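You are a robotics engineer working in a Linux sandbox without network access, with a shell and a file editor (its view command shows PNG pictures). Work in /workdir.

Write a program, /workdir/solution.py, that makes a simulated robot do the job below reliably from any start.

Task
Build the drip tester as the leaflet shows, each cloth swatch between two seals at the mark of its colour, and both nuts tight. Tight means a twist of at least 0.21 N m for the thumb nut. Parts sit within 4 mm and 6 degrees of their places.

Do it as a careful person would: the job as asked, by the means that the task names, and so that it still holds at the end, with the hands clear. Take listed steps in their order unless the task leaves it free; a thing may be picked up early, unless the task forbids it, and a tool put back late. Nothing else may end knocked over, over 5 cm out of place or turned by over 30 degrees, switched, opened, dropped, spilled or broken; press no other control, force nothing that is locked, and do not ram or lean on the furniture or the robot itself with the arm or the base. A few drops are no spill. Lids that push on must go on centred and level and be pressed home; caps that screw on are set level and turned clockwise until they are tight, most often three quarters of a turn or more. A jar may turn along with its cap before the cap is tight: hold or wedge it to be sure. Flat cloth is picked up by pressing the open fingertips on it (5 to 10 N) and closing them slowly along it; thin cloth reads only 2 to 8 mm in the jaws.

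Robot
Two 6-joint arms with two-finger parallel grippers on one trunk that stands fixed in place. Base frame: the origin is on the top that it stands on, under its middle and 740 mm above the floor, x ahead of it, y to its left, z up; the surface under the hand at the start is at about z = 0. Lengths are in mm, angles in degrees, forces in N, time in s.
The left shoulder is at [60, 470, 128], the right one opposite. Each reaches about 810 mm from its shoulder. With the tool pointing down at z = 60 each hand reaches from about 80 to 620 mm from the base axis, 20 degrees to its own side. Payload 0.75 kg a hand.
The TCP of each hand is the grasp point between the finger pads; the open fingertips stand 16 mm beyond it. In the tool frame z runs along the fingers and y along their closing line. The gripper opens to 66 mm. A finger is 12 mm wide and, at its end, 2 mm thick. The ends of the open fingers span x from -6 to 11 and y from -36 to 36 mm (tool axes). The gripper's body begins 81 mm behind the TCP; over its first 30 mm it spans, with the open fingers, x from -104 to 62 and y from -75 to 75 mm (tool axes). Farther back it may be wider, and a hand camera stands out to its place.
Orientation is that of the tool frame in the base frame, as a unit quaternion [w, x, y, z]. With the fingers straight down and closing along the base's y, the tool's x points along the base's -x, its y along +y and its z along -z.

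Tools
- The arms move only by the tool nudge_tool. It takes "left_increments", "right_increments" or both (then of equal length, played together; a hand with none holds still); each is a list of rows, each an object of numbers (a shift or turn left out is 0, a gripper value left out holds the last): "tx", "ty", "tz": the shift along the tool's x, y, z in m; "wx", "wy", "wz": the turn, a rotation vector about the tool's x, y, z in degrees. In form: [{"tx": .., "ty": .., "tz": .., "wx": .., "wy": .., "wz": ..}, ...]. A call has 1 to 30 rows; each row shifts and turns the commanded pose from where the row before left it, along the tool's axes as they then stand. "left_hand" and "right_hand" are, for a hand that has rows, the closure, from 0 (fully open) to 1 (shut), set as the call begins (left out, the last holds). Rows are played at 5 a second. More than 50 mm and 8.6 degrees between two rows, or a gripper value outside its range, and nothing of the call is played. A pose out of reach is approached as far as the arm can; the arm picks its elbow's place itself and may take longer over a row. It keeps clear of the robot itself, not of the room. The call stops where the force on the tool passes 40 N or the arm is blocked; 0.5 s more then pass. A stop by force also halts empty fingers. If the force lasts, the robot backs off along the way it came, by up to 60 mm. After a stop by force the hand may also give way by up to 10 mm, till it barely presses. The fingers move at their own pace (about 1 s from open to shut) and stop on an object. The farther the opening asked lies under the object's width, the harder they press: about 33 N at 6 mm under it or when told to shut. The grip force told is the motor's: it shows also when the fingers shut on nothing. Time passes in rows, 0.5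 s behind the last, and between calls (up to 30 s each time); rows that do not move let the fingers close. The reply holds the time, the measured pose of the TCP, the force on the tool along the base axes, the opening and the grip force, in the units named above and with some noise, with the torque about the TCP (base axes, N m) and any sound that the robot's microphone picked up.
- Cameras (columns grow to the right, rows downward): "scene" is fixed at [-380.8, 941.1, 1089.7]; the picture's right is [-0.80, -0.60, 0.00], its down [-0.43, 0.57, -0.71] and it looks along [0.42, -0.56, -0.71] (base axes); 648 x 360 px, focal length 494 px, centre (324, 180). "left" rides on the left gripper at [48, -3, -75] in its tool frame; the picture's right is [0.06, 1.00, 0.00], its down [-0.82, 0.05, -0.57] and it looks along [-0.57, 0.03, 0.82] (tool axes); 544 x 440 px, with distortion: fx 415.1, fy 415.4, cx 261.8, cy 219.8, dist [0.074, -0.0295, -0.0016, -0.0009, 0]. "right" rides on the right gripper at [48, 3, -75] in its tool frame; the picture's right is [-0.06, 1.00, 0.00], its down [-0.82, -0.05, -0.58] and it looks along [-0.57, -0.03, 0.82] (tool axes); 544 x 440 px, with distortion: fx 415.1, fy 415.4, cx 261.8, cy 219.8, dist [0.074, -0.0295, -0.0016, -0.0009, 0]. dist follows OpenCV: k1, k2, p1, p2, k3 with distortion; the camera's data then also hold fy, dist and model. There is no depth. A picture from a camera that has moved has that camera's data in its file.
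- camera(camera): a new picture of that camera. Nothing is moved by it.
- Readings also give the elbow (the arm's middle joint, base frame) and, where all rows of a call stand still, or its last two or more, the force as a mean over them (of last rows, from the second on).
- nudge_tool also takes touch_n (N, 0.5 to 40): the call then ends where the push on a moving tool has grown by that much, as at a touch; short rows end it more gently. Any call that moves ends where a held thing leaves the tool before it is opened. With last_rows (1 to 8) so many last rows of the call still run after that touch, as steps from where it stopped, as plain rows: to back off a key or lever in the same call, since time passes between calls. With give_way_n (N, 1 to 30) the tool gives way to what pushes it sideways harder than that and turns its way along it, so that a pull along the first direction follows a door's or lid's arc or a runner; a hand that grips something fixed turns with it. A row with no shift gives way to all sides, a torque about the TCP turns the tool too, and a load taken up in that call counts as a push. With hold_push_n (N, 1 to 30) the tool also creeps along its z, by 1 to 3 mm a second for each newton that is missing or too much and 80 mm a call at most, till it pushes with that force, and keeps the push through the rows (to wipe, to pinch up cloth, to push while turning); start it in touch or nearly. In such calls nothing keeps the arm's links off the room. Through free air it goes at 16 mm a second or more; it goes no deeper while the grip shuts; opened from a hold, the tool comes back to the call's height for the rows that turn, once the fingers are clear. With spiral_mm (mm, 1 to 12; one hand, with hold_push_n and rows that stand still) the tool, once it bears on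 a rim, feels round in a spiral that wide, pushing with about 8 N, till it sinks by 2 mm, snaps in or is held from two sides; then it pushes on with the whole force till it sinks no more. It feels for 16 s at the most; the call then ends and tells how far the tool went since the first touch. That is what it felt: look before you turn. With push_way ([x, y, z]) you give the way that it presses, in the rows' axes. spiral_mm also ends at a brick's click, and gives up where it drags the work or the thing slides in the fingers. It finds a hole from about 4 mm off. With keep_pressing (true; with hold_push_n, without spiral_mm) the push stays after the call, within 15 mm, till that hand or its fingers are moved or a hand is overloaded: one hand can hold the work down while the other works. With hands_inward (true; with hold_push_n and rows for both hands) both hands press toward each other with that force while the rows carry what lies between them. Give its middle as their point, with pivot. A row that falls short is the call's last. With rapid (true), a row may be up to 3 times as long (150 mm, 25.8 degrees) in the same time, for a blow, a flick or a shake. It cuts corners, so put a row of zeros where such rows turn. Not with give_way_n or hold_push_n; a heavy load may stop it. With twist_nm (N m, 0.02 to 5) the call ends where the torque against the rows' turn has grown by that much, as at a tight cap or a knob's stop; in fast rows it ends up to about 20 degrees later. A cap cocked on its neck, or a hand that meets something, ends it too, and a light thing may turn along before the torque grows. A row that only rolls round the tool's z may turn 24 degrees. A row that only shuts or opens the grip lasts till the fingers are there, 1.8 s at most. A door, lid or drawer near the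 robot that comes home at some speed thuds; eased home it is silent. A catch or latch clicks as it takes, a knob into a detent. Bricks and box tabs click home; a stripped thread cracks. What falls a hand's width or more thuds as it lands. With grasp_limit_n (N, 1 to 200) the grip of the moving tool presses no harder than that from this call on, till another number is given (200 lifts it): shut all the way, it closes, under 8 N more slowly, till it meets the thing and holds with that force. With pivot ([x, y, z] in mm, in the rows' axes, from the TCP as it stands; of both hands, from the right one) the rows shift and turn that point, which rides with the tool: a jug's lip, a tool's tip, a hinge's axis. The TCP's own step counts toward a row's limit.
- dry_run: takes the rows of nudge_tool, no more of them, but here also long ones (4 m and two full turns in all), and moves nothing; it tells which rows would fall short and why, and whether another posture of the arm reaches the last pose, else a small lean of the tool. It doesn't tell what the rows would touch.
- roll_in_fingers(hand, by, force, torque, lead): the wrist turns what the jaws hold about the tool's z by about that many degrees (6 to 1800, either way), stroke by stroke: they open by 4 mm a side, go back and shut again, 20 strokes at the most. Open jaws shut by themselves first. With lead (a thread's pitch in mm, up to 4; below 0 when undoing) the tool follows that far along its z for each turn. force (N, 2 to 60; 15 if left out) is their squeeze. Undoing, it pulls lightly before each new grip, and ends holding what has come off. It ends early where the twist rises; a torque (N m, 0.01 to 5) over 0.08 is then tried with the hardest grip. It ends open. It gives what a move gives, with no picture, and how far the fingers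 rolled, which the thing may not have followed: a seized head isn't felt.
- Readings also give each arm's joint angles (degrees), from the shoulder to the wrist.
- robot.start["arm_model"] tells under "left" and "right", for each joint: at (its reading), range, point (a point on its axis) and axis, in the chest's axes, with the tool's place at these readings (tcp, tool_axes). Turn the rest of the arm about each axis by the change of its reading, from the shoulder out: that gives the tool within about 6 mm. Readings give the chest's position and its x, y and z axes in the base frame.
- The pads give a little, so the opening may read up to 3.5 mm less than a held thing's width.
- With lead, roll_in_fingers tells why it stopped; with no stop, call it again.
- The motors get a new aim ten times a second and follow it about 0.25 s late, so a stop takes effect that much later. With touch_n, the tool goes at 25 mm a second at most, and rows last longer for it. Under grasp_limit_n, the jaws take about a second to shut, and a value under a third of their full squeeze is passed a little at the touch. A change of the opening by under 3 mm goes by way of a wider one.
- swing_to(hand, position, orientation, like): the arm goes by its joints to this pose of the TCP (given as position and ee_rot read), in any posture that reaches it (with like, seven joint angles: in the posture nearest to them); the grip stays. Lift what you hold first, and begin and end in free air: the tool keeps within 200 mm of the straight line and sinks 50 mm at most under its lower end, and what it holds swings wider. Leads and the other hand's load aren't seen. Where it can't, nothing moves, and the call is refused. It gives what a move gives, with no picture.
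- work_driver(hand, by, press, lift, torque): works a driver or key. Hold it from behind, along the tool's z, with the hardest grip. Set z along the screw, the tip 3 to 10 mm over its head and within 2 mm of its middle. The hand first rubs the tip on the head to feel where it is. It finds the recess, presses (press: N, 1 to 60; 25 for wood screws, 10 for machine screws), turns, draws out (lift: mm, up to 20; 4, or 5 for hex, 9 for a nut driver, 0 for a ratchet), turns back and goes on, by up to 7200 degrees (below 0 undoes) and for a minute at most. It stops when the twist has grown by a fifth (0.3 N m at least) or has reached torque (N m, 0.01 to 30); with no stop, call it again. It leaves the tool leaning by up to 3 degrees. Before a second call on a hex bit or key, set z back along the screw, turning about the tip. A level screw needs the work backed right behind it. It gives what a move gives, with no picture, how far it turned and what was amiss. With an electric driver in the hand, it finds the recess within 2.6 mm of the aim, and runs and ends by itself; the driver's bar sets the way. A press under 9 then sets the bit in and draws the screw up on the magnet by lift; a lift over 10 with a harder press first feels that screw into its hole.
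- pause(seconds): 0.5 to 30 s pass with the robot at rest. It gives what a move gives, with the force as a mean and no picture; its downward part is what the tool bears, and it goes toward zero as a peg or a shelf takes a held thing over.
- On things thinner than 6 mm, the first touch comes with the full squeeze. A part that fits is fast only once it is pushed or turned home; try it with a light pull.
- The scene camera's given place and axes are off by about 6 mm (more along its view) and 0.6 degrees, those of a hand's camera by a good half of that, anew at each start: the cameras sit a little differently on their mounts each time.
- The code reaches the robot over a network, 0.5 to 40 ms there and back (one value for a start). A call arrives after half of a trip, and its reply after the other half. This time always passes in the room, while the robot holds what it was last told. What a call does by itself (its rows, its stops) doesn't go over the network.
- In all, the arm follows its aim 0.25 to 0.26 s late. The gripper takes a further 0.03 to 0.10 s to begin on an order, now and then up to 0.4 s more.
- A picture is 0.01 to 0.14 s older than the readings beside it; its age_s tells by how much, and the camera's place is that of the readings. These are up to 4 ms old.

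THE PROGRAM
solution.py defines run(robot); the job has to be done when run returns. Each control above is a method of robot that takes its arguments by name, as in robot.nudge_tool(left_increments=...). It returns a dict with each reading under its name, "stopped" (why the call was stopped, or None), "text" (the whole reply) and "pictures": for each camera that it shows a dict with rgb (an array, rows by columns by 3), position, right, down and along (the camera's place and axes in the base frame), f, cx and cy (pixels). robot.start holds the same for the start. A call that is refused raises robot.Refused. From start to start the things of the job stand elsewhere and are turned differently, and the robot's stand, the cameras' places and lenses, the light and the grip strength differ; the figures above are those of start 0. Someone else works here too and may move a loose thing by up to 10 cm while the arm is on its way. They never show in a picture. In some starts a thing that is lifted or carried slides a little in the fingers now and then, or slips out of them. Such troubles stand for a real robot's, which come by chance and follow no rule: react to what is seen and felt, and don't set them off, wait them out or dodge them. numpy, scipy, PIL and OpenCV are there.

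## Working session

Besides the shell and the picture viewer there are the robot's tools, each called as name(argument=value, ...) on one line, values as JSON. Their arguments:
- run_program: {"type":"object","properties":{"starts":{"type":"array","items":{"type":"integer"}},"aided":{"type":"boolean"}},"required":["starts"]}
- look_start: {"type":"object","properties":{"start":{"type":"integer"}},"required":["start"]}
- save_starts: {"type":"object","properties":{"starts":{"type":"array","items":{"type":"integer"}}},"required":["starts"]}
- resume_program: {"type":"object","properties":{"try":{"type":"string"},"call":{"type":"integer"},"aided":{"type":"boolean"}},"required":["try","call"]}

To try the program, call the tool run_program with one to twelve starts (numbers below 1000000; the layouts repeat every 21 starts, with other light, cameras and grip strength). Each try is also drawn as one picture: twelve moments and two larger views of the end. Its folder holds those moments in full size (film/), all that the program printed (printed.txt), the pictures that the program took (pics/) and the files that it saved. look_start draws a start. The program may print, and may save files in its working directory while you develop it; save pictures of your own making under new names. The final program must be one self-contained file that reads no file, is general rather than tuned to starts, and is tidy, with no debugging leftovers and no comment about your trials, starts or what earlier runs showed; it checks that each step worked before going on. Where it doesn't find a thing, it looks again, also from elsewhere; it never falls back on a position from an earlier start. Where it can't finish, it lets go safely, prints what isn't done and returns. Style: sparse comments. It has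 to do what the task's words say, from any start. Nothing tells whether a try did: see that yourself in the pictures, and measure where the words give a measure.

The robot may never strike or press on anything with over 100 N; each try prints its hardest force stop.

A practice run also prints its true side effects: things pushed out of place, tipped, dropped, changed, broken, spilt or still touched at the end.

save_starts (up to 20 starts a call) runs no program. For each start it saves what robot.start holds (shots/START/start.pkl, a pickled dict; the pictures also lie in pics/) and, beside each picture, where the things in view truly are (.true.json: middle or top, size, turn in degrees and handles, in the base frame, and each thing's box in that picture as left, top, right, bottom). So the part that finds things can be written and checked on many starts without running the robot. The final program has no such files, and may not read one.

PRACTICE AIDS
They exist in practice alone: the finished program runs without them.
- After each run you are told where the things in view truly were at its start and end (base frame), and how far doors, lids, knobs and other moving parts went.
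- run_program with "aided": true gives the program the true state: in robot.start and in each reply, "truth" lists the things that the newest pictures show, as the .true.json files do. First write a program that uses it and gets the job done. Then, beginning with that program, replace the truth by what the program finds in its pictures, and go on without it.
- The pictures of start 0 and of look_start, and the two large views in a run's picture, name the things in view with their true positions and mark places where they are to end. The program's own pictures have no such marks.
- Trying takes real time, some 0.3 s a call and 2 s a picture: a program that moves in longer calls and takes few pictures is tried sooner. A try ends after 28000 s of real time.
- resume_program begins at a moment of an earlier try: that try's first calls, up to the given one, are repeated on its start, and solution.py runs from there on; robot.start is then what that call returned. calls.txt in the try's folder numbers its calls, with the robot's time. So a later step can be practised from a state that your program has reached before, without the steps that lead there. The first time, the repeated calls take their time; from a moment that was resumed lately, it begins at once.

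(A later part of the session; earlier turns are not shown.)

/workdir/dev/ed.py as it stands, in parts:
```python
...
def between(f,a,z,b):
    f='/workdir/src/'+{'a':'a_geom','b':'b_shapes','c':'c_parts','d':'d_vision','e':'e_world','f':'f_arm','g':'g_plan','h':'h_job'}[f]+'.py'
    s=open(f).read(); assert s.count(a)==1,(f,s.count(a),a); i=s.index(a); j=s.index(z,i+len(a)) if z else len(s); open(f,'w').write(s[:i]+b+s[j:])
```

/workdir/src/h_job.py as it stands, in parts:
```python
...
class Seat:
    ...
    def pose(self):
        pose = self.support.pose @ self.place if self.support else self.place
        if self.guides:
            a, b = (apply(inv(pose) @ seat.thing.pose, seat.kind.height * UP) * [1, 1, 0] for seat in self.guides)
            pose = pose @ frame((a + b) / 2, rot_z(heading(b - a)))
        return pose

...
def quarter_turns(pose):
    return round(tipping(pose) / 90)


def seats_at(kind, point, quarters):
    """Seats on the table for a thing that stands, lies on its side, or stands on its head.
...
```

```bash
cd /workdir/dev; sleep 20; cat ../tmp/a.txt; pgrep -af p4.py; cat ../src/e_world.py
```

```text
12015 timeout 250 python p4.py 26_118 807 yoke 180

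# ------------------------------------------------------------------- world

LEANS = (15, 35, 70)
ASKEW = np.array([6, 6, 3, 5, 5, 6])


def on_sight(eye, point, height):
    """Where the line from the eye through a point has this height."""
    return eye + (point - eye) * (eye[2] - height) / (eye[2] - point[2])


class World:
    """The things that have been seen so far."""

    def __init__(self):
        self.belief, self.things, self.spare, self.table = Belief(), [], None, None
        self.surveyed, self.wariness, self.eager, self.failed, self.seats = False, 0.0, False, [], []

    def all_of(self, kind):
        return [thing for thing in self.things if thing.kind is kind]

    def missing(self):
        return [kind for kind in KINDS if sum(not thing.lost for thing in self.all_of(kind)) < kind.count]

    def astray(self, kind):
        """Whether a part of this kind has gone from its place, and may now lie on its side."""
        return self.surveyed and kind.width > 0 and any(thing.lost for thing in self.all_of(kind))

    def fallen(self, kind):
        """Whether a part of this kind has gone that may now lie anyhow and on anything."""
        return self.astray(kind) and any(thing.lost and thing.askew for thing in self.all_of(kind))

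    def scene(self, view, first=None):
        shown = [first] * (first is not None) + [
            t for t in self.things if t is not first and (not t.root.lost or first and t.root is first.root)]
        return [(thing.kind.shape, thing.pose) for thing in shown] + view.arm.fingers + FIXTURES + [(self.table, frame())]

    def edges(self, view, thing):
        """The edges that a thing shows, with those of all that is built on it, in its own frame."""
        pieces = []
        for member in [thing] + [t for t in self.things if t.root is thing and t is not thing]:
            points, tangents, sides = visible_edges(view, view.arm.camera, self.scene(view, member))
            relative = inv(thing.pose) @ member.pose
            pieces.append((apply(relative, points), tangents @ relative[:3, :3].T, sides))
        return [np.vstack(piece) for piece in zip(*pieces)]

    def insight(self, view, q, thing):
        """How much of a thing's outline, in its worst direction, the camera would see at these joint readings."""
        before, view.arm.q = view.arm.q, q
        _, tangents, sides = self.edges(view, thing)
        view.arm.q = before
        level = tangents[DISTINCT[tuple(sides.T)], :2]
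        return np.linalg.eigvalsh(level.T @ level)[0]

    def calibrate(self, arm, views):
        """Finds the table's colour and, from the fingers' outline, how the camera sits on its mount."""
        colours = np.vstack([view.image[::6, ::6].reshape(-1, 3) for view in views])
        warm = (colours[:, 1] > 70) & (colours[:, 0] > 1.12 * colours[:, 2])
        arm.table = table_colour(colours, np.median(colours[warm if warm.mean() > 0.2 else ...], axis=0))
        blend = copy.copy(views[0])
        blend.image = np.median([view.image for view in views], axis=0)
        blend.grade(arm.table)
        pieces = [line(*(FINGER_OUTLINE[[k, k + 1]] + [0, views[0].width / 2, 0])[::side] * [1, side, 1], spacing)
                  for side in ENDS for k, spacing in ((0, 1.5), (2, 0.7), (3, 1.5))]
        points, tangents = (np.vstack(a) for a in zip(*pieces))
        edges = points, tangents, np.tile([MIRROR, BLACK], (len(points), 1))
        fingers = Thing(self.belief, None)
        fingers.put(arm, frame(), frame(), np.zeros(6))
        trials = []
        for depth in (0, -5, 5, -10, 10, -15, 15):
            self.belief.x[arm.mount] = [0, 0, depth, 0, 0, 0]
            fit = Fit(blend, fingers)
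            fit.slide(edges)
            fit.settle(edges)
            fit.settle(edges)
            trials.append((fit.agreement - 0.005 * abs(depth), fit, self.belief.x))
            fit.reject()
        _, fit, found = max(trials, key=lambda trial: trial[0])
        self.belief.x = found
        if fit.agreement > 0.5:
            fit.accept()
        else:
            self.belief.x[arm.mount] = 0

    def see(self, view, sought=(), eager=False):
        """Brings the belief up to date with a picture, and looks for what is sought or missing.

        An eager look makes do with a thing that is half hidden or in deep shadow.
        """
        arm, self.eager = view.arm, eager
        arm.q, arm.width = view.q, view.width
        arm.age()
        arm.table = (arm.table + table_colour(view.image[::6, ::6].reshape(-1, 3), arm.table)) / 2
        view.grade(arm.table)
        for thing in self.things:
            thing.agreement = None
            self.belief.loosen(thing.slot, self.freedom(thing) * (0.12 if thing is arm.held else 0.015 + 0.4 * (thing.kind is LEAFLET)))
        camera = arm.camera
        shown = {thing: view.shows(view.project(camera, apply(thing.pose, thing.kind.shape.cloud))).sum()
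                 / norm(thing.pose[:3, 3] - camera[:3, 3]) for thing in self.things if not thing.root.lost}
        for thing in sorted(shown, key=lambda t: (t is not arm.held, t.kind is LEAFLET, t.root is not t, -shown[t])):
            if shown[thing] and not thing.root.lost and norm(thing.pose[:3, 3] - camera[:3, 3]) < 650 + thing.kind.high[0]:
                self.track(view, thing)
                if thing.doubtful:
                    self.reconsider(view, thing)
        self.discover(view, [kind for kind in KINDS if kind in sought or kind in self.missing()])
        for thing in self.things:
            if thing.askew and not thing.parent and not thing.lost:
                thing.surface()
        view.suits = None

    def freedom(self, thing):
        """How far a thing may have been knocked, along and about the axes of its anchor."""
        turn = int(1 < tipping(thing.offset) < 179 or not thing.kind.round)
        if isinstance(thing.parent, Hand):
            return np.array([4, 0.7, 4, 1.5, 8, 2])
        if thing.parent:
            return np.array([2, 2, 1.5, 1.5, 1.5, turn])
        if thing.askew or thing.kind is FUNNEL:
            return ASKEW
        return np.array([6, 6, 0, 0, 0, 3 * turn])

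    def match(self, view, thing, edges):
        fit = Fit(view, thing, alone=thing.kind is LEAFLET)
        before = view.project(view.arm.camera, apply(thing.pose, edges[0]))
        fit.slide(edges)
        fit.settle(edges)
        if np.abs(view.project(view.arm.camera, apply(thing.pose, edges[0])) - before).max(initial=0) > 5:
            fit.settle(self.edges(view, thing))
        return fit

    def track(self, view, thing):
        """Fits a thing where it is believed to be; only a clearly better fit may move it farther."""
        edges = self.edges(view, thing)
        if DISTINCT[tuple(edges[2].T)].sum() < 8:
            return
        fit = self.match(view, thing, edges)
        tight = fit.agreement if fit.count >= 8 and fit.surprise() < 5 else 0
        if tight >= 0.85:
            return fit.accept()
        found, cov = self.belief.x, self.belief.cov.copy()
        large = not (thing.kind.round or thing.parent)
        for leeway in (1, 5) if large else (1,):
            fit.reject()
            self.belief.loosen(thing.slot, self.freedom(thing) * leeway)
            loose = self.match(view, thing, edges)
            telling = loose.count >= 50 and loose.agreement >= 0.75 and loose.vagueness() < 2 if large else loose.count >= 14
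            if telling and loose.agreement >= max(0.6, tight + 0.12):
                return loose.accept()
        self.belief.x, self.belief.cov = found, cov
        if tight >= 0.5:
            return fit.accept()
        fit.reject()
        thing.agreement = fit.agreement
        near = np.median(norm(apply(thing.pose, edges[0]) - view.arm.camera[:3, 3], axis=1)) < 500
        if not thing.parent and near and fit.agreement < 0.3 and (large or self.exposure(view, thing) > 0.3):
            filling = self.filling(view, thing)
            mirrors_table = thing.kind is SLEEVE and filling > 0.55
            thing.lost = bool(fit.count >= (60 if large else 20) and not mirrors_table or fit.count >= 14 and filling < 0.25)

    def reconsider(self, view, thing):
        """Chooses anew how a fallen thing lies, by this picture and the earlier ones together."""
        kind, askew, agreement, eye = thing.kind, thing.askew, thing.agreement, view.arm.camera[:3, 3]
        if self.exposure(view, thing) < 0.4 or any(norm(eye - other.arm.camera[:3, 3]) < 45 for other in thing.views):
            return
        thing.lost = thing.askew = True
        seeds = [(thing.hinge, thing.offset, ASKEW)] + (
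            self.round_seeds(view, kind, thing.centre) if kind.round
            else self.flat_seeds(view, kind, thing.centre, heading(thing.pose[:3, 0]), 0, (0, *kind.rests)))
        if not self.adopt(view, kind, seeds, np.logical_or(*self.unexplained(view))) and (agreement is None or agreement > 0.5):
            thing.lost, thing.askew, thing.agreement = False, askew, agreement

    def hiding(self, eye, point):
        """How much of the ground round a point is hidden from an eye."""
        rays = point + circle(0, 0, 20, 0)[0] - eye
        lengths = norm(rays, axis=1)
        scene = [(t.kind.shape, t.pose) for t in self.things if not t.root.lost and not isinstance(t.parent, Hand)]
        return np.mean(cast(scene + FIXTURES, eye, rays / lengths[:, None])[0] < lengths - 45)

    def unexplained(self, view):
        """The pixels that should show the bare table, and those that don't look as they should."""
        camera, (width, height) = view.arm.camera, view.size
        pixels = np.mgrid[1.5:width:4, 1.5:height:4].T
        scene = self.scene(view)
        ranges, materials, owners = cast(scene, camera[:3, 3], view.rays(camera, pixels.reshape(-1, 2)))
        printed = np.array([shape is LEAFLET.shape for shape, _ in scene])[owners]
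        expected = cv2.resize(np.where((ranges > 700) | printed, VAGUE, materials).reshape(pixels.shape[:2]).astype(np.uint8),
                              (width, height), interpolation=cv2.INTER_NEAREST)
        odd = (np.take_along_axis(view.suits, expected[None], 0)[0] < 128).astype(np.uint8)
        return (cv2.erode((expected == TABLE).astype(np.uint8), np.ones((5, 5))) > 0,
                cv2.morphologyEx(odd, cv2.MORPH_OPEN, np.ones((5, 5))) > 0)

    def discover(self, view, kinds):
        bare, odd = self.unexplained(view) if kinds else (None, None)
        for kind in kinds:
            while kind.round or kind in self.missing():
                where = bare | odd if self.fallen(kind) else bare
                if not any(self.adopt(view, kind, seeds, where) for seeds in self.candidates(view, kind, where)):
                    break
                bare, odd = self.unexplained(view)

    def candidates(self, view, kind, where):
        """For each patch of the kind's colour, poses from which to start a fit."""
        eye, size, fallen = view.arm.camera[:3, 3], kind.high - kind.low, self.fallen(kind)
        patches = cv2.morphologyEx(((view.suits[kind.colour] > 128) & where).astype(np.uint8), cv2.MORPH_OPEN, np.ones((2, 2)))
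        _, labels, stats, _ = cv2.connectedComponentsWithStats(cv2.morphologyEx(patches, cv2.MORPH_CLOSE, np.ones((3, 3))))
        by_table = cv2.dilate(view.suits[TABLE], np.ones((7, 7))) > 200

        def dropped(mask, height):
            return view.dropped(np.argwhere(mask)[:, ::-1], height)

        for seat in self.seats:
            if fallen and seat.kind is kind and not seat.thing and view.shows(view.project(view.arm.camera, seat.pose[:3, 3])):
                yield [(seat.pose, frame(), ASKEW / 2)]
        for label in 1 + np.argsort(-stats[1:, cv2.CC_STAT_AREA])[:8]:
            if stats[label, cv2.CC_STAT_AREA] < 25:
                break
            patch = labels == label
            level = kind.middle(0) if kind.round else 7 * (kind is not LEAFLET)
            middle = dropped(patch, level).mean(0)
            area = stats[label, cv2.CC_STAT_AREA] * (norm(middle - eye) / view.lens[0, 0])**2
            if area < 0.15 * min(size[0] * size[1], 40000) or area > (4 + 4 * fallen) * size[0] * max(size[1:]):
                continue
            if kind.round:
                yield self.round_seeds(view, kind, middle)
            else:
                yield [seed for floor in ((0, 10, 25, 50, 80, 110) if fallen else (0,)) for seed in self.straight_seeds(
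                    view, kind, on_sight(eye, middle, level + floor), dropped(patch & by_table, level + floor), floor)]

    def floors(self, view, kind, middle, rise):
        """The heights of the surfaces that may bear a thing whose middle, `rise` above them, is seen at `middle`."""
        heights, above = np.arange(4, 280, 4), 1e5 * UP
        rays = (on_sight(view.arm.camera[:3, 3], middle, heights[:, None, None] + rise)
                + circle(0, 0, 0.4 * kind.width, 0)[0][::3] - above)
        scene = [(thing.kind.shape, thing.pose) for thing in self.things if not thing.root.lost and not isinstance(thing.parent, Hand)]
        rays /= norm(rays, axis=2, keepdims=True)
        tops = (above[2] + rays[..., 2] * cast(scene, above, rays.reshape(-1, 3))[0].reshape(rays.shape[:2])).max(1)
        return list(tops[np.abs(tops - heights) <= 2])

    def round_seeds(self, view, kind, middle):
        seeds, fallen = [], self.fallen(kind)
        rests = kind.rests if self.astray(kind) else kind.rests[:kind is FUNNEL]
        for tipped in (0, *rests, *LEANS * fallen):
            sideways, rise, sigma = 0 < tipped < 180, kind.middle(tipped), 5 + 0.15 * kind.height
            others = self.floors(view, kind, middle, rise) if fallen else [SEAL.height] * (kind is FUNNEL and not tipped)
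            for floor in [0, *others]:
                free = bool(floor or tipped in LEANS or kind is FUNNEL)
                place = on_sight(view.arm.camera[:3, 3], middle, floor + rise) - rise * UP
                sigmas = [sigma, sigma, 2.5 * free, (2 + 3 * fallen) * free, (4 + 3 * fallen) * free, 10 * sideways]
                seeds += [(frame(place, rot_z(yaw)), kind.resting(tipped), sigmas)
                          for yaw in range(0, 360, 20 if tipped > 45 else 60)[:None if sideways else 1]]
        return seeds

    def flat_seeds(self, view, kind, middle, yaw, floor, rests):
        """Poses of a flat thing that is seen at `middle` with its length along `yaw`."""
        return [(frame(on_sight(view.arm.camera[:3, 3], middle, floor + kind.middle(tipped)) - kind.middle(tipped) * UP,
                       rot_z(yaw + 90 * side)), kind.resting(tipped), ASKEW if floor or tipped % 180 else [8, 8, 0, 0, 0, 3])
                for tipped in rests for side in ENDS[:2 if tipped % 180 else 1]]

    def straight_seeds(self, view, kind, middle, rim, floor):
        """Lays a long side of the kind along the straightest stretches of the patch's rim."""
        seeds = []
        for _ in range(2):
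            if len(rim) < 20:
                break
            normals = np.array([rot_z(angle)[1] for angle in range(0, 180, 2)])
            levels = ((rim - middle) @ normals.T / 4).round()
            tallies = [np.unique(column, return_counts=True) for column in levels.T]
            best = np.argmax([counts.max() for _, counts in tallies])
            on_line = np.abs(levels[:, best] - tallies[best][0][tallies[best][1].argmax()]) < 1.5
            inward = normals[best] * np.sign((middle - rim[on_line].mean(0)) @ normals[best])
            along = rim[on_line] @ np.cross(inward, UP)
            centre = (rim[on_line][along.argmin()] + rim[on_line][along.argmax()]) / 2 - kind.low[1] * inward
            sigma = max(2 * kind.high[0] - np.ptp(along), 0) / 5 + 5
            sigmas = [sigma, 5, 10, 8, 6, 3] if floor else [sigma, 5, 0, 0, 0, 3]
            seeds += [(frame([*centre[:2], floor], rot_z(heading(inward) - 90 + flip)), frame(), sigmas)
                      for flip in ((0, 180) if kind is BASE else (0,))]
            seeds += self.flat_seeds(view, kind, middle, heading(inward) - 90, floor, kind.rests * self.astray(kind))
            rim = rim[~on_line]
        return seeds

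    def adopt(self, view, kind, seeds, where):
        """Takes the best of the seeds for a thing of this kind, if the pictures bear it out."""
        if not seeds:
            return False
        lost, fallen = [thing for thing in self.all_of(kind) if thing.lost], self.fallen(kind)
        self.spare = self.spare or Thing(self.belief, kind)
        thing = min(lost, key=lambda t: norm(t.pose[:3, 3] - seeds[0][0][:3, 3])) if lost else self.spare
        thing.kind = kind
        earlier = thing.views[-2:] if norm((thing.pose - seeds[0][0])[:2, 3]) < 40 + kind.height / 2 else []
        before = self.belief.x.copy(), self.belief.cov.copy(), thing.anchor, thing.offset, thing.lost
        trials = []
        glossy = kind is SLEEVE and any(anchor[2, 3] > 10 for anchor, _, _ in seeds)
        for (anchor, offset, sigmas), leeway in itertools.product(seeds, (1, 0.15) if glossy else (1,)):
            thing.put(None, anchor, offset, np.multiply(sigmas, [leeway, leeway, 0, 0, 0, 0]))
            score = self.slid(view, thing) + (self.filling(view, thing, where) if glossy else 0)
            trials.append((score, thing.hinge, offset, sigmas))
        fits, families = [], collections.Counter()
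        for score, anchor, offset, sigmas in sorted(trials, key=lambda trial: -trial[0] - 0.1 * (trial[3][2] < 1)):
            family = round(tipping(offset)), round(anchor[2, 3]), heading(anchor[:3, 0]) // 90 * fallen
            if score > 0.3 and families[family] < 3 - 2 * fallen and families.total() < 3 + 12 * self.astray(kind):
                families[family] += 1
                thing.put(None, anchor, offset, np.maximum(sigmas, [15, 15, 0, 0, 0, 0]))
                fit = self.settled(view, thing)
                if self.convincing(view, fit, where):
                    merit = self.merit(fit, earlier) + 0.1 * (sigmas[2] < 1) + 0.05 * kind.at_rest(thing.pose)
                    fits += [(merit, thing.hinge, offset, sigmas)] * (not fallen or self.borne(thing))
        if not fits:
            self.belief.x, self.belief.cov, thing.anchor, thing.offset, thing.lost = before
            return False
        _, anchor, offset, sigmas = max(fits, key=lambda fit: fit[0])
        thing.put(None, anchor, offset, np.multiply(sigmas, [0, 0, 1, 1, 1, 4]) + [60, 60, 0, 0, 0, 0])
        thing.askew, upset = bool(sigmas[2]), fallen or self.surveyed and tipping(offset) > 0
        self.settled(view, thing, alone=kind is LEAFLET).accept()
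        thing.views = (earlier + [view.frozen()]) * bool(upset)
        if thing is self.spare:
            self.things.append(thing)
            self.spare = None
        return True

    def slid(self, view, thing):
        raised = thing.hinge[2, 3] > 10
        scene = self.scene(view, thing) if raised else [(thing.kind.shape, thing.pose), (self.table, frame())]
        return Fit(view, thing, alone=True).slide(visible_edges(view, view.arm.camera, scene, everywhere=True))

    def settled(self, view, thing, alone=True):
        fit = Fit(view, thing, alone)
        if thing.kind.round or not alone:
            fit.unsettled = fit.spread * 1e-4
        for _ in range(1 + alone):
            fit.settle(self.edges(view, thing))
        return fit

    def merit(self, fit, earlier):
        """How well a fit does in its own picture and, carried on from there, in earlier ones."""
        fits, thing = [fit], fit.thing
        for view in earlier:
            fits[-1].accept()
            thing.lost = True
            self.belief.loosen(thing.slot, [1.5, 1.5, 0, 0, 0, 0])
            fits.append(self.match(view, thing, self.edges(view, thing)))
        return np.mean([fit.agreement + fit.evidence() / 200 * thing.kind.round for fit in fits])

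    def borne(self, thing):
        """Whether a thing can lie like this: at rest on the table, or against something else."""
        points = apply(thing.pose, thing.kind.shape.cloud)
        lowest = points[:, 2].min()
        resting = lowest < 6 and thing.kind.at_rest(thing.pose)
        gaps = [outside(other.kind.planes, apply(inv(other.pose), points)).min() for other in self.things if other is not thing]
        gaps += [norm((points - pose[:3, 3])[:, :2], axis=1).min() - shape.points[:, 0].max() for shape, pose in FIXTURES]
        return bool(lowest > -7 and (resting or min(gaps) < 6))

    def convincing(self, view, fit, where):
        thing, kind, fallen = fit.thing, fit.thing.kind, self.fallen(fit.thing.kind)
        if fit.agreement < (0.6 if fallen or self.eager else 0.7) or fit.count < 12 or fit.vagueness() > 3.5:
            return False
        needed = 0.1 if kind is LEAFLET else 0.6 if kind.round and not (self.eager or self.astray(kind)) else 0.35
        centre = thing.centre
        crowded = norm(centre[:2]) < 55 or not fallen and any(
            outside(other.kind.planes, apply(inv(other.pose), [centre]))[0] < -3
            for other in self.things if not other.lost and not other.parent)
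        reach = min(norm(centre - shoulder) for shoulder in SHOULDER.values())
        sensible = thing.pose[0, 1] > 0.8 if kind is LEAFLET else reach < 650 and not self.behind_leaflet(centre)
        placed = sensible and self.on_table(centre, 10 if fallen else 25)
        return (placed and not crowded and self.exposure(view, thing) > needed + self.wariness
                and self.filling(view, thing) > 0.5 + self.wariness and (not fallen or self.filling(view, thing, where) > 0.3))

    def exposure(self, view, thing):
        """The share of a thing's edges that is in the picture and not hidden by something else."""
        seen = visible_edges(view, view.arm.camera, self.scene(view, thing))[0]
        whole = visible_edges(view, view.arm.camera, [(thing.kind.shape, thing.pose), (self.table, frame())], everywhere=True)[0]
        return len(seen) / max(len(whole), 1)

    def filling(self, view, thing, where=None):
        """How well the pixels that the thing covers have its colours; with `where`, only those in that mask count for it."""
        camera = view.arm.camera
        corners = np.clip(view.project(camera, apply(thing.pose, thing.kind.shape.cloud)), BORDER, view.size - BORDER)
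        pixels = np.stack(np.meshgrid(*np.linspace(corners.min(0), corners.max(0), 24).T), -1).reshape(-1, 2).astype(int)
        _, materials, owners = cast(self.scene(view, thing), camera[:3, 3], view.rays(camera, pixels))
        own = (owners == 0) & (materials != MIRROR)
        counted = own if where is None else own & where[pixels[:, 1], pixels[:, 0]]
        return view.suit(materials[counted], pixels[counted]).sum() / max(own.sum(), 1)

    def on_table(self, points, margin):
        return outside(self.table.prisms[0][0], np.atleast_2d(points) * [1, 1, 0] - 100 * UP).max() < -margin

    def behind_leaflet(self, point):
        places = [apply(inv(leaflet.pose), point) for leaflet in self.all_of(LEAFLET) if not leaflet.lost]
        return any(abs(x) < LEAFLET.high[0] + 12 and y > 15 for x, y, _ in places)

    def outline_table(self, views):
        corners = []
        for view in views:
            view.arm.q = view.q
            view.grade(view.arm.table)
            bare = cv2.erode((view.suits[TABLE] > 240).astype(np.uint8), np.ones((5, 5)))
            _, labels, stats, _ = cv2.connectedComponentsWithStats(bare)
            pixels = np.argwhere((bare > 0) & (stats[labels, cv2.CC_STAT_AREA] > 8000))[::7, ::-1]
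            spots = view.dropped(pixels, 0)
            corners.append(spots[norm(spots - view.arm.camera[:3, 3], axis=1) < 700])
            view.suits = None
        outline = cv2.boxPoints(cv2.minAreaRect(np.vstack(corners)[:, :2].astype(np.float32)))
        self.table = convex(np.array([[x, y, z] for x, y in outline for z in (-200, -0.05)]), TABLE)

    @property
    def wall(self):
        """The plane of the table's far edge."""
        return max(self.table.prisms[0][0], key=lambda plane: plane[0])[None]

    def survey(self, views):
        """Finds the table and what is on it; that also shows the arms' errors, and so the table's true outline."""
        self.outline_table(views)
        for self.wariness, order in ((0.2, 1), (0.1, -1), (0.0, 1)):
            for view in views[::order]:
                self.see(view, KINDS)
                for thing in self.things:
                    thing.credit += 0 if thing.agreement is None else thing.agreement - 0.65
                self.things = [thing for thing in self.things if thing.credit > -1.5]
        found = sorted((thing for thing in self.things if not thing.lost), key=lambda thing: -thing.credit)
        self.things = [thing for kind in KINDS for thing in [t for t in found if t.kind is kind][:kind.count]]
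        self.outline_table(views)
        self.surveyed = True
```

```bash
cd /workdir/dev; sleep 45; cat ../tmp/a.txt; pgrep -af p4.py; cat ../src/f_arm.py
```

```text
0.0
yoke(180)r tilt 170 w42 at [-0.  0.  9.] c1 -> (180) [ 400. -320.] [16s]
yoke(180)r tilt 170 w42 at [-0.  0.  9.] c0 -> (180) [ 340. -220.] [15s]
yoke(180)r tilt 170 w42 at [-0.  0.  9.] c0 -> (180) [ 380. -340.] [15s]
yoke(180)r tilt 170 w42 at [-0.  0.  9.] c0 -> (180) [ 340. -220.] [15s]
yoke(180)r tilt 170 w42 at [-0.  0.  9.] c0 -> (180) [ 380. -340.] [14s]
yoke(180)r tilt 170 w42 at [-0.  0.  9.] c0 -> (180) [ 340. -220.] [15s]


# --------------------------------------------------------------------- arm

class Trouble(Exception):
    """A step did not work."""


class Defeat(Exception):
    """The job can't be finished."""


MISHAPS = (Trouble, ValueError, RuntimeError)  # the last two come from fits and hulls that degenerate


class Arm(Hand):
    """Moves a hand to true poses in spite of the give and the friction in its joints.

    A joint comes to rest short of its aim by its sag and its play; both are learnt from move to move.
    """

    SAG = np.array([0, 0.17, 0.2, 0, 0, 0])
    PLAY = np.array([0.3, 0.55, 0.5, 0.12, 0.12, 0.25])
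    DRIFT = np.array([[0.04, 0.3, 0.35, 0.03, 0.1, 0.03], [0.05, 0.08, 0.08, 0.02, 0.02, 0.03]]).T
    SCATTER = np.array([0.08, 0.09, 0.09, 0.2, 0.2, 0.25])

    def __init__(self, robot, belief, name):
        super().__init__(belief, name)
        self.robot, self.stopped, self.verdicts, self.span = robot, None, {}, 0
        self.lag, self.lag_cov = np.c_[np.zeros(6), self.PLAY], np.zeros((6, 2, 2))
        self.doubt_lag(1.5)
        self.read(robot.start)
        self.forget_aim()

    def read(self, reply):
        w, x, y, z = reply[f"{self.name}_ee_rot"]
        q = inverse(self.name, frame(reply[f"{self.name}_position"], Rotation.from_quat([x, y, z, w]).as_matrix()))
        told = np.delete(reply[f"{self.name}_joint angles"], 2)
        self.q = q if q is not None and np.abs(q - told).max() < 1 else told
        self.width, self.force = reply[f"{self.name}_grip_width"], np.array(reply[f"{self.name}_force"])
        self.stopped = reply.get("stopped") or ("out of reach" if "out of reach" in reply.get("text", "") else None)

    def aim_for(self, q, way=0):
        return q - self.SAG * gravity(self.name, q) + self.lag[:, 0] + way * self.lag[:, 1]

    def doubt_lag(self, share):
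        self.lag_cov += (share * self.DRIFT[..., None])**2 * np.eye(2)

    def learn_lag(self, way, scatter):
        rates = np.c_[np.ones(6), way] * np.abs(way)[:, None]
        shared = np.einsum("jab,jb->ja", self.lag_cov, rates)
        gain = shared / ((shared * rates).sum(1) + scatter**2)[:, None]
        self.lag = self.lag + gain * np.clip(self.aim - self.aim_for(self.q, way), -0.8, 0.8)[:, None]
        self.lag[:, 1] = np.clip(self.lag[:, 1], 0.3 * self.PLAY, 1.8 * self.PLAY)
        self.lag_cov = self.lag_cov - gain[:, :, None] * shared[:, None]

    def forget_aim(self):
        self.aim, self.aim_known = self.aim_for(self.q), False

    def renew_aim(self):
        """After a stop the robot's own aim is unknown; a swing to where the hand is sets it."""
        aim = self.aim_for(self.q)
        pose = forward(self.name, aim)
        x, y, z, w = Rotation.from_matrix(pose[:3, :3]).as_quat()
        try:
            self.read(self.robot.swing_to(hand=self.name, position=pose[:3, 3].tolist(), orientation=[w, x, y, z],
                                          like=np.insert(aim, 2, 0).tolist()))
        except self.robot.Refused:
            return
        self.aim, self.aim_known = aim, not self.stopped

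    def rows(self, steps):
        return {f"{self.name}_increments": [dict(zip(("tx", "ty", "tz", "wx", "wy", "wz"), step.tolist()))
                                            for step in steps * np.repeat([1e-3, 1], 3)]}

    def steps_through(self, aims):
        poses = [forward(self.name, q) for q in [self.aim, *aims]]
        return np.array([step_between(a, b) for a, b in zip(poses, poses[1:])])

    def allowed(self, pose):
        """Whether the robot lets the hand come this close to its own body."""
        inward = min((SHOULDER[self.name] - pose[:3, 3]) * [1, 1, 0], -pose[:3, 3] * [1, 1, 0], key=norm)
        if norm(inward) > 225:
            return True
        key = (*(pose[:3, 3] / 6).round(), *(pose[:3, :3].ravel() * 12).round())
        if key not in self.verdicts:
            low = self.joints_for(shifted(pose, 4 * inward / norm(inward) - 2 * UP))
            if low is None:
                return False
            aims = [*np.linspace(self.aim, low - [0, 10, 0, 0, 0, 0], 5)[1:], self.aim_for(low)]
            self.verdicts[key] = self.robot.dry_run(**self.rows(self.steps_through(aims)))["text"]
        return "other arm" in self.verdicts[key] or not any(f"(row {row}" in self.verdicts[key] for row in (4, 5))

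    def send(self, steps, **options):
        for first in range(0, len(steps), 30):
            try:
                self.read(self.robot.nudge_tool(**self.rows(steps[first:first + 30]), **options))
            except self.robot.Refused as refusal:
                self.stopped = str(refusal)
            if self.stopped:
                return self.forget_aim()

    def steer(self, aims, **options):
        steps, self.aim = self.steps_through(aims), aims[-1]
        self.send(steps, **options)
        if np.abs(self.aim - self.q).max() > 6:
            self.forget_aim()
        if self.held and not self.grips(self.span):
            raise Trouble(f"the {self.held.kind.name} slipped out of the fingers")
        if self.stopped:
            raise Trouble(f"the {self.name} arm was stopped: {self.stopped}")

    def follow(self, path, stride=45.0, touching=False, **options):
        """Goes through these joint readings, and eases into the last."""

        def between(start, end):
            poses = [forward(self.name, q) for q in np.linspace(start, end, 5)]
            steps = np.array([step_between(a, b) for a, b in zip(poses, poses[1:])])
            count = 4 * max(norm(steps[:, :3], axis=1).max() / stride, norm(steps[:, 3:], axis=1).max() / 7.8)
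            return list(np.linspace(start, end, int(count) + 2)[1:])

        aims, at, way, before = [self.aim], self.q, np.zeros(6), self.q
        for goal in path:
            moving = np.abs(goal - at) > 0.04
            way = np.where(moving, np.sign(goal - at), way)
            start, end = (np.where(moving, self.aim_for(q, way), aims[-1]) for q in (at, goal))
            if len(aims) == 1 and np.abs(start - self.aim)[:3].max() > 0.3:
                aims += between(self.aim, start)
            aims += between(aims[-1], end)
            at = goal
        if norm(aims[-1] - aims[-2]) > 1.5:
            aims[-1:] = [aims[-2] + share * (aims[-1] - aims[-2]) for share in (0.6, 0.9, 1)]
        self.steer(aims[1:], **options)
        self.doubt_lag(0.1 + min(norm(at - before) / 40, 1))
        if self.aim_known and not touching:
            self.learn_lag(way, self.SCATTER * (1 + stride / 30 + 2 * ~moving))

    def straight(self, pose, stride=12.0, touching=False, **options):
        start = self.pose
        count = int(norm(pose[:3, 3] - start[:3, 3]) / 30) + 1
        path = [self.joints_for(stepped(start, k / count * step_between(start, pose))) for k in range(1, count + 1)]
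        if any(goal is None for goal in path):
            raise Trouble("out of reach")
        self.follow(path, stride, touching, **options)

    def roll(self, to, rate, width, **options):
        """Sets the jaws, then turns the last joint; tells whether the twist ended the turn."""
        by = SIDE[self.name] * (to - self.aim[5])
        count = int(abs(by) / rate) + 1
        self.aim = np.r_[self.aim[:5], to]
        self.send(np.outer([0] * 3 + [by / count] * count, np.eye(6)[5]), **self.closure(width), **options)
        if self.stopped and "torque" not in self.stopped:
            raise Trouble(f"the {self.name} arm was stopped: {self.stopped}")
        return bool(self.stopped)

    def relax(self):
        """Stops pressing on whatever the hand touches."""
        self.steer([self.aim_for(self.q)])

    def miss(self, pose, point):
        """How far a point of the tool must still shift, and the tool turn, in base axes."""
        now = self.pose
        return np.r_[apply(pose, point) - apply(now, point), rotvec(pose[:3, :3] @ now[:3, :3].T)]

    def settle(self, pose, point, tolerances, tries=3):
        for _ in range(tries):
            if norm(self.miss(pose, point) / tolerances) < 1:
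                break
            self.straight(pose, stride=5)

    def closure(self, width):
        return {f"{self.name}_hand": float(np.clip(1 - width / (OPEN + 0.6), 0, 1) * (width < OPEN))}

    def jaws(self, width):
        self.send(np.zeros((1, 6)), **self.closure(width))
        self.doubt_lag(0.5)

    def grips(self, width):
        return -min(5, 0.45 * width) < self.width - width < 2.5

    @property
    def load(self):
        """The kind of the held thing and its pose in the tool frame, or None."""
        return self.held and (self.held.kind, inv(self.pose) @ self.held.pose)

    def picture(self):
        return View(self.robot.camera(camera=self.name)["pictures"][self.name], self)
```

```bash
cd /workdir/dev; export OMP_NUM_THREADS=1 OPENBLAS_NUM_THREADS=1; python - <<'E'
from ed import *
between('h','''        for quarters in range(3):
            least = np.inf''','''    def choose_top''','''        direct = transfer.cost
        for quarters in range(3):
            least, easiest = np.inf, direct
            for spot in spots:
                transfer = way(thing.pose, spot) if quarter_turns(spot.pose) == quarters else Transfer()
                if not transfer.arm:
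                    continue
                if quarters:
                    righting = min(way(spot.pose, after).cost for after in seats_at(kind, spot.pose[:3, 3], quarters - 1))
                    worthwhile = quarters < quarter_turns(thing.pose) or righting < easiest - 4
                    onward = 3 + 2 * quarters + righting / 3 if worthwhile else np.inf
                else:
                    onward = min(way(spot.pose, seat).cost, 5 if tipped else np.inf) + 3 * (kind is FUNNEL and not spot.support)
                if onward < np.inf:
                    least, direct = min(least, transfer.cost + onward), min(direct, transfer.cost)
                    yield 4 + transfer.cost / 2 + onward, thing, transfer, spot
            if least < 16:
                break

''')
E
cat ed.py; sed -n '/def ways_to/,/def next_move/p' ../src/h_job.py
(timeout 280 python p4.py 26_118 807 yoke 180 > ../tmp/a.txt 2>&1 &) ; timeout 280 python p4.py 26_118 786 yoke 180; sleep 5; cat ../tmp/a.txt
```

```text
def sub(f,a,b):
    f='/workdir/src/'+{'a':'a_geom','b':'b_shapes','c':'c_parts','d':'d_vision','e':'e_world','f':'f_arm','g':'g_plan','h':'h_job'}[f]+'.py'
    s=open(f).read(); assert s.count(a)==1,(f,s.count(a),a); open(f,'w').write(s.replace(a,b))
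def between(f,a,z,b):
    f='/workdir/src/'+{'a':'a_geom','b':'b_shapes','c':'c_parts','d':'d_vision','e':'e_world','f':'f_arm','g':'g_plan','h':'h_job'}[f]+'.py'
    s=open(f).read(); assert s.count(a)==1,(f,s.count(a),a); i=s.index(a); j=s.index(z,i+len(a)) if z else len(s); open(f,'w').write(s[:i]+b+s[j:])
    def ways_to(self, thing, seat, room):
        """Moves (cost, thing, transfer, seat) that take a thing to its seat or to a place on the way."""
        kind, tipped = thing.kind, tipping(thing.pose) > 30
        way = functools.partial(best_transfer, self.arms, room, kind)
        transfer = way(thing.pose, seat)
        yield transfer.cost, thing, transfer, seat
        spots = self.spots(thing, room, lambda p: max(norm(p - s) for s in SHOULDER.values()) + max(0, 170 - norm(p)))
        spots += self.spots_near(thing, room) if tipped else []
        direct = transfer.cost
        for quarters in range(3):
            least, easiest = np.inf, direct
            for spot in spots:
                transfer = way(thing.pose, spot) if quarter_turns(spot.pose) == quarters else Transfer()
                if not transfer.arm:
                    continue
                if quarters:
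                    righting = min(way(spot.pose, after).cost for after in seats_at(kind, spot.pose[:3, 3], quarters - 1))
                    worthwhile = quarters < quarter_turns(thing.pose) or righting < easiest - 4
                    onward = 3 + 2 * quarters + righting / 3 if worthwhile else np.inf
                else:
                    onward = min(way(spot.pose, seat).cost, 5 if tipped else np.inf) + 3 * (kind is FUNNEL and not spot.support)
                if onward < np.inf:
                    least, direct = min(least, transfer.cost + onward), min(direct, transfer.cost)
                    yield 4 + transfer.cost / 2 + onward, thing, transfer, spot
            if least < 16:
                break

    def choose_top(self, thing, seat):
        """Either end of a lying thing with like ends will do for its top; takes the handier one."""
        offsets, costs = [thing.offset, thing.offset @ frame(thing.kind.height * UP, rot_y(180))], []
        for thing.offset in offsets:
            costs.append(cheapest(self.ways_to(thing, seat, Room(self.world, [thing])))[0])
        thing.offset = offsets[np.argmin(costs)]

    def next_move(self, seats):
0.0
yoke(180)r tilt 135 w39 at [-40.   0.   0.] c13 -> (90) [ 408. -337.] [14s]
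yoke(85)r tilt 90 w6 at [  0. -11.  14.] c15 -> (42) [ 442. -465.] [8s]
yoke(0)r tilt 30 w42 at [ 0.  0. 14.] c4 -> teal(0) [299.  52.] [0s]
0.0
yoke(180)r tilt 135 w39 at [40.  0.  0.] c12 -> (90) [ 423. -368.] [15s]
yoke(85)r tilt 90 w6 at [  0. -11.  14.] c15 -> (42) [ 442. -485.] [8s]
yoke(0)r tilt 30 w42 at [ 0.  0. 14.] c4 -> teal(0) [299.  52.] [0s]
```

```bash
cd /workdir; grep -E "MOVE|TROUBLE|DROP|FOUND|DEFEAT|CRASH|END" runs/026_start118/trace.txt | cut -c1-150 | tail -25; ls runs/026_start118/ck | tail -25 | tr '\n' ' '; sed -n 790,802p runs/026_start118/calls.txt | cut -c1-150; cat dev/wrapper.py
```

```text
 448 MOVE t=513 real=880 teal plate [457. -40.   0.] tip 0 right cost 1.9 tilt 10 turn 0  -> base [ 0.   0.  97.9]
 474 MOVE t=552 real=948 nut [ 277. -272.   -0.] tip 0 right cost 0.0 tilt 0 turn 45  -> base [106.6   0.  108.4]
 505 TROUBLE practice upset
 525 TROUBLE practice upset
 650 MOVE t=694 real=1224 nut [ 148. -377.   -0.] tip 0 right cost 2.8 tilt 20 turn 45  -> table [160. -40.   0.]
 671 MOVE t=727 real=1253 nut [161. -40.   0.] tip 0 left cost 0.1 tilt 0 turn 285  -> base [-106.6    0.   108.4]
 741 MOVE t=846 real=1427 tube [188.  30.   0.] tip 0 left cost 0.3 tilt 0 turn 285  -> teal plate [-40.   0.  10.]
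 763 MOVE t=872 real=1465 tube [ 339. -139.    0.] tip 0 right cost 2.1 tilt 20 turn 45  -> teal plate [40.  0. 10.]
 786 MOVE t=904 real=1504 yoke [ 509. -285.    0.] tip 0 right cost 3.6 tilt 30 turn 180  -> teal plate [  0.   0. 120.]
 795 TROUBLE the yoke slipped out of the fingers
 799   FOUND yoke [(array([ 451., -228.,    0.]), 'tip 0', '0.72', 1)]
 801   FOUND yoke [(array([ 451., -228.,    0.]), 'tip 0', '0.81', 2)]
 803   FOUND yoke [(array([ 450., -229.,    0.]), 'tip 0', '0.73', 3)]
 807 MOVE t=932 real=1533 yoke [ 449. -229.    0.] tip 0 right cost 3.8 tilt 30 turn 0  -> teal plate [  0.   0. 120.]
 862 TROUBLE the yoke does not go in
 900 MOVE t=1014 real=1674 yoke [160. 100.   0.] tip 0 left cost 0.3 tilt 20 turn 0  -> teal plate [  0.   0. 120.]
 956 TROUBLE the yoke does not go in
 962 TROUBLE the yoke slipped out of the fingers
 966   FOUND yoke [(array([185., 113.,   0.]), 'tip 0', '0.93', 1)]
 968   FOUND yoke [(array([185., 113.,   0.]), 'tip 0', '0.90', 2)]
 970   FOUND yoke [(array([187., 112.,   0.]), 'tip 0', '0.68', 3)]
 986 MOVE t=1111 real=1840 yoke [186. 113.   0.] tip 0 left cost 2.8 tilt 20 turn 180  -> teal plate [  0.   0. 120.]
1009 MOVE t=1148 real=1890 funnel [423. 416.  10.] tip 3 left cost 0.1 tilt 20 turn 270  -> yoke [-40.    0.    1.5]
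1031 MOVE t=1179 real=1936 funnel [332. 371.   2.] tip 2 left cost 1.2 tilt 20 turn 345  -> yoke [40.   0.   1.5]
1060 END t=1222 real=1991
0896.pkl 0956.pkl 0963.pkl 0974.pkl 1009.pkl 1031.pkl 1060.pkl see0041.pkl see0044.pkl see0046.pkl see0048.pkl see0051.pkl see0055.pkl see0057.pkl see0059.pkl see0062.pkl see0064.pkl see0066.pkl see0068.pkl see0070.pkl see0072.pkl see0086.pkl see0088.pkl see0799.pkl see0966.pkl 790 910.7 s camera
791 911.8 s nudge_tool
792 913.1 s nudge_tool
793 914.5 s nudge_tool
794 916.2 s nudge_tool
795 918.6 s nudge_tool
796 919.5 s nudge_tool
797 920.3 s swing_to
798 923.1 s nudge_tool
799 923.1 s camera
800 925.1 s nudge_tool
801 925.1 s camera
802 927.0 s nudge_tool
import sys; sys.path.insert(0,'/workdir/dev')
from harness import run
```

```bash
cd /workdir; ls runs/026_start118/ck | grep -E "^07|^08" | tr '\n' ' '; echo '{"limit":3600,"troubles":8,"resume":"/workdir/runs/026_start118/ck/0796.pkl"}' > dev/cfg.json; cp dev/wrapper.py solution.py
```

```text
0733.pkl 0763.pkl 0786.pkl 0796.pkl 0807.pkl 0862.pkl 0896.pkl 
```

resume_program(try="026_start118", call=796)

```text
start 118: the program ran to its end; ended at 1153 s after 767 calls; force stops 0; side effects: none; picture: runs/027_start118/film.png
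truly, at the start (base frame, mm): drip tester base middle [301.0, 53.0, 63.0], turned -91.0 degrees; white lower plate middle [442.0, 232.0, 17.0], turned 87.0 degrees; teal upper plate middle [458.0, -37.0, 14.0], turned -85.0 degrees; tube yoke middle [513.0, -280.0, 9.0], turned 35.0 degrees; drip cup middle [164.0, 107.0, 18.0], turned 116.0 degrees; spacer sleeve middle [471.0, 593.0, 25.0], turned 52.0 degrees; rubber seal middle [251.0, 245.0, 4.0], turned -94.0 degrees; rubber seal middle [232.0, 444.0, 4.0], turned -98.0 degrees; blue swatch hoop middle [402.0, -234.0, 4.0], turned -127.0 degrees; water tube middle [191.0, 30.0, 60.0], turned -142.0 degrees; funnel middle [247.0, 345.0, 28.0], turned -164.0 degrees; drip cup middle [132.0, 335.0, 18.0], turned -163.0 degrees; spacer sleeve middle [321.0, 232.0, 25.0], turned 81.0 degrees; rubber seal middle [244.0, 345.0, 4.0], turned -90.0 degrees; rubber seal middle [233.0, 532.0, 4.0], turned -96.0 degrees; orange swatch hoop middle [83.0, -97.0, 4.0], turned 160.0 degrees
truly, at the end (base frame, mm): drip tester base middle [300.0, 54.0, 63.0], turned -90.0 degrees; white lower plate middle [300.0, 53.0, 81.0], turned 90.0 degrees; teal upper plate middle [300.0, 54.0, 112.0], turned -90.0 degrees; tube yoke middle [300.0, 53.0, 227.0], turned -90.0 degrees; water tube middle [300.0, 94.0, 168.0], turned -116.0 degrees; funnel middle [300.0, 12.0, 247.0], turned 158.0 degrees; water tube middle [299.0, 13.0, 168.0], turned -34.0 degrees; funnel middle [300.0, 92.0, 247.0], turned 56.0 degrees; thumb nut middle [299.0, -52.0, 116.0], turned 94.0 degrees; thumb nut middle [301.0, 160.0, 116.0], turned -140.0 degrees; funnel block middle [419.0, 457.0, 13.0], turned -89.0 degrees
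real 365 troubles 0 drops 0 open []
```

```bash
cd /workdir; grep -vE "^ *[0-9]+   [lr] to" runs/027_start118/trace.txt | cut -c1-170 | head -90
```

```text
 796  review
 796  examine
 799   FOUND yoke [(array([ 453., -227.,   17.]), 'tip 180', '0.97', 1)]
 799   look   B [298.9  52.1]
 799  examine
 801   FOUND yoke [(array([ 452., -227.,   17.]), 'tip 180', '0.89', 2)]
 801   look   B [298.9  52.1]
 801  examine
 803   FOUND yoke [(array([ 452., -228.,   17.]), 'tip 180', '0.98', 3)]
 803   look   B [298.9  52.1]
 803  examine
 805   look base:0.92 teal:1.00 tube:0.96 tube:0.92 nut:1.00 nut:0.63  B [298.9  52. ]
 805  examine
 807   look base:0.88 teal:0.99 tube:0.98 tube:0.87 nut:0.82 nut:0.61  B [298.9  52. ]
1336 MOVE t=933 real=124 yoke [ 452. -228.   17.] tip 180 right cost 10.9 tilt 135 turn 0 w39 -> table [ 423.38 -367.8    21.  ]
1336  pick
1338   look yoke:0.66  B [298.9  52. ]
1340   look yoke:0.70  B [298.9  52. ]
1343   jaws 0 -> 40.1 
1344  place
1347   look base:0.65 yoke:0.12 whit:0.73 teal:0.46 seal:0.50 seal:0.67 blue:0.70 oran:0.85 nut:0.85 nut:0.89 seal:0.27 held [0. 0. 0. 0. 0. 0.] B [298.9  52. ]
1349   look base:0.63 yoke:0.10 whit:0.85 teal:0.56 seal:0.45 oran:0.85 nut:0.74 nut:0.78 seal:0.40 held [0. 0. 0. 0. 0. 0.] B [298.9  52.1]
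1350   homed [-1.22  0.48  0.3   0.07  0.31 -0.11]
1351   rise [-0.67 -0.32 -0.08] -3
1351  release
1353   jaws 44.6 -> 44.2 
1355   look base:0.77 whit:0.68 teal:0.67 seal:0.86 seal:0.78 oran:0.93 nut:0.81 seal:0.88  B [298.9  52.1]
1355   SEATED [ -0.  -21.    0.  -23.7 114.4 114.4] None
1355  examine
1357   FOUND yoke [(array([ 428., -367.,   21.]), 'tip 89', '0.78', 1)]
1357   look   B [298.9  52.1]
1357  examine
1359   FOUND yoke [(array([ 428., -368.,   21.]), 'tip 89', '0.82', 2)]
1359   look   B [298.9  52.1]
1359  examine
1362   look   B [298.9  52.1]
1362  examine
1364   FOUND yoke [(array([ 426., -368.,   24.]), 'tip 89', '0.87', 3)]
1364   look   B [298.9  52.1]
1466 MOVE t=1002 real=195 yoke [ 426. -368.   24.] tip 89 right cost 14.1 tilt 90 turn 180 w6 -> table [ 344.55 -256.59   12.91]
1466  pick
1468   look yoke:0.78  B [298.9  52.1]
1470   look yoke:0.83  B [298.9  52.1]
1473   jaws 0 -> 6.1 
1474  place
1476   look yoke:0.54 held [ 0.33  0.21  0.06  0.06 -0.96 -0.03] B [298.9  52.1]
1478   look yoke:0.53 held [ 0.53  0.23  0.   -0.05 -1.09 -0.05] B [298.9  52.1]
1479   homed [ 0.1   0.29  0.95 -0.13 -0.17  0.16]
1480   rise [-0.03  1.15  1.02] -3
1480  release
1482   jaws 12.3 -> 12.3 
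1484   FOUND yoke [(array([ 344., -256.,    0.]), 'tip 0', '0.72', 1)]
1484   look yoke:0.72  B [298.9  52.1]
1484   SEATED [ -0.8  -8.3  -9.9 -42.   -0.1  -0.3] 0.717948717948718
1484  examine
1486   FOUND yoke [(array([ 344., -256.,    0.]), 'tip 0', '0.78', 2)]
1486   look base:0.93  B [298.8  52.1]
1486  examine
1489   FOUND yoke [(array([ 344., -256.,    0.]), 'tip 0', '0.81', 3)]
1489   look base:0.83  B [298.8  52.1]
1489 MOVE t=1045 real=230 yoke [ 344. -256.    0.] tip 0 right cost 3.9 tilt 30 turn 180  -> teal plate [  0.   0. 120.]
1489  pick
1491   look base:0.80 yoke:1.00 whit:0.20 teal:0.94 seal:0.50 seal:0.88 oran:0.69  B [298.8  52.2]
1493   look base:0.73 yoke:0.92  B [298.8  52.2]
1496   jaws 0 -> 41.0 
1497  place
1499   look base:1.00 yoke:0.75 held [-0.04 -0.06 -1.3  -0.1   0.16 -0.13] B [298.9  52.2]
1500  peek
1502   look base:0.98 yoke:0.75 tube:0.94 tube:1.00 held [ 0.05 -0.05 -1.4  -0.12  0.22 -0.1 ] B [299.   52.1]
1505   look base:0.89 yoke:0.74 held [ 0.08 -0.06 -1.38 -0.14  0.22 -0.1 ] B [299.   52.1]
1506   homed [-0.44 -0.16 -0.22 -0.1  -0.06  0.05]
1507   rise [-0.75 -0.24  2.61] 2
1508   deep [-1.02 -0.04  1.53]
1508  release
1510   jaws 48 -> 48.3 
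1512   look base:0.90 yoke:0.90  B [298.7  52.1]
1512   SEATED [ 0.4  0.5  0.   0.  -0.   0. ] 0.8955223880597015
1512 MOVE t=1078 real=272 funnel [332. 374.  -0.] tip 1 left cost 0.0 tilt 20 turn 330  -> yoke [-40.    0.    1.5]
1512  pick
1512  park
1515   look funn:0.92  B [298.6  52.1]
1517   look funn:0.89  B [298.6  52.1]
1522   jaws 0 -> 51.2 
1523  place
1525   look base:0.73 yoke:0.86 teal:1.00 funn:0.80 tube:0.82 nut:0.56 held [ 0.04  0.02 -0.45 -0.01  0.3   0.  ] B [298.4  52.2]
1527   look base:0.72 yoke:0.64 teal:1.00 funn:0.67 tube:0.90 nut:0.53 held [ 0.01  0.02 -0.37  0.    0.15  0.  ] B [298.4  52.2]
1529   homed [ 0.63 -0.47 -1.65  0.13  0.16  0.05]
1530   rise [0.74 0.7  8.26] 7.5
1531   deep [0.76 0.8  0.29]
1531  release
```

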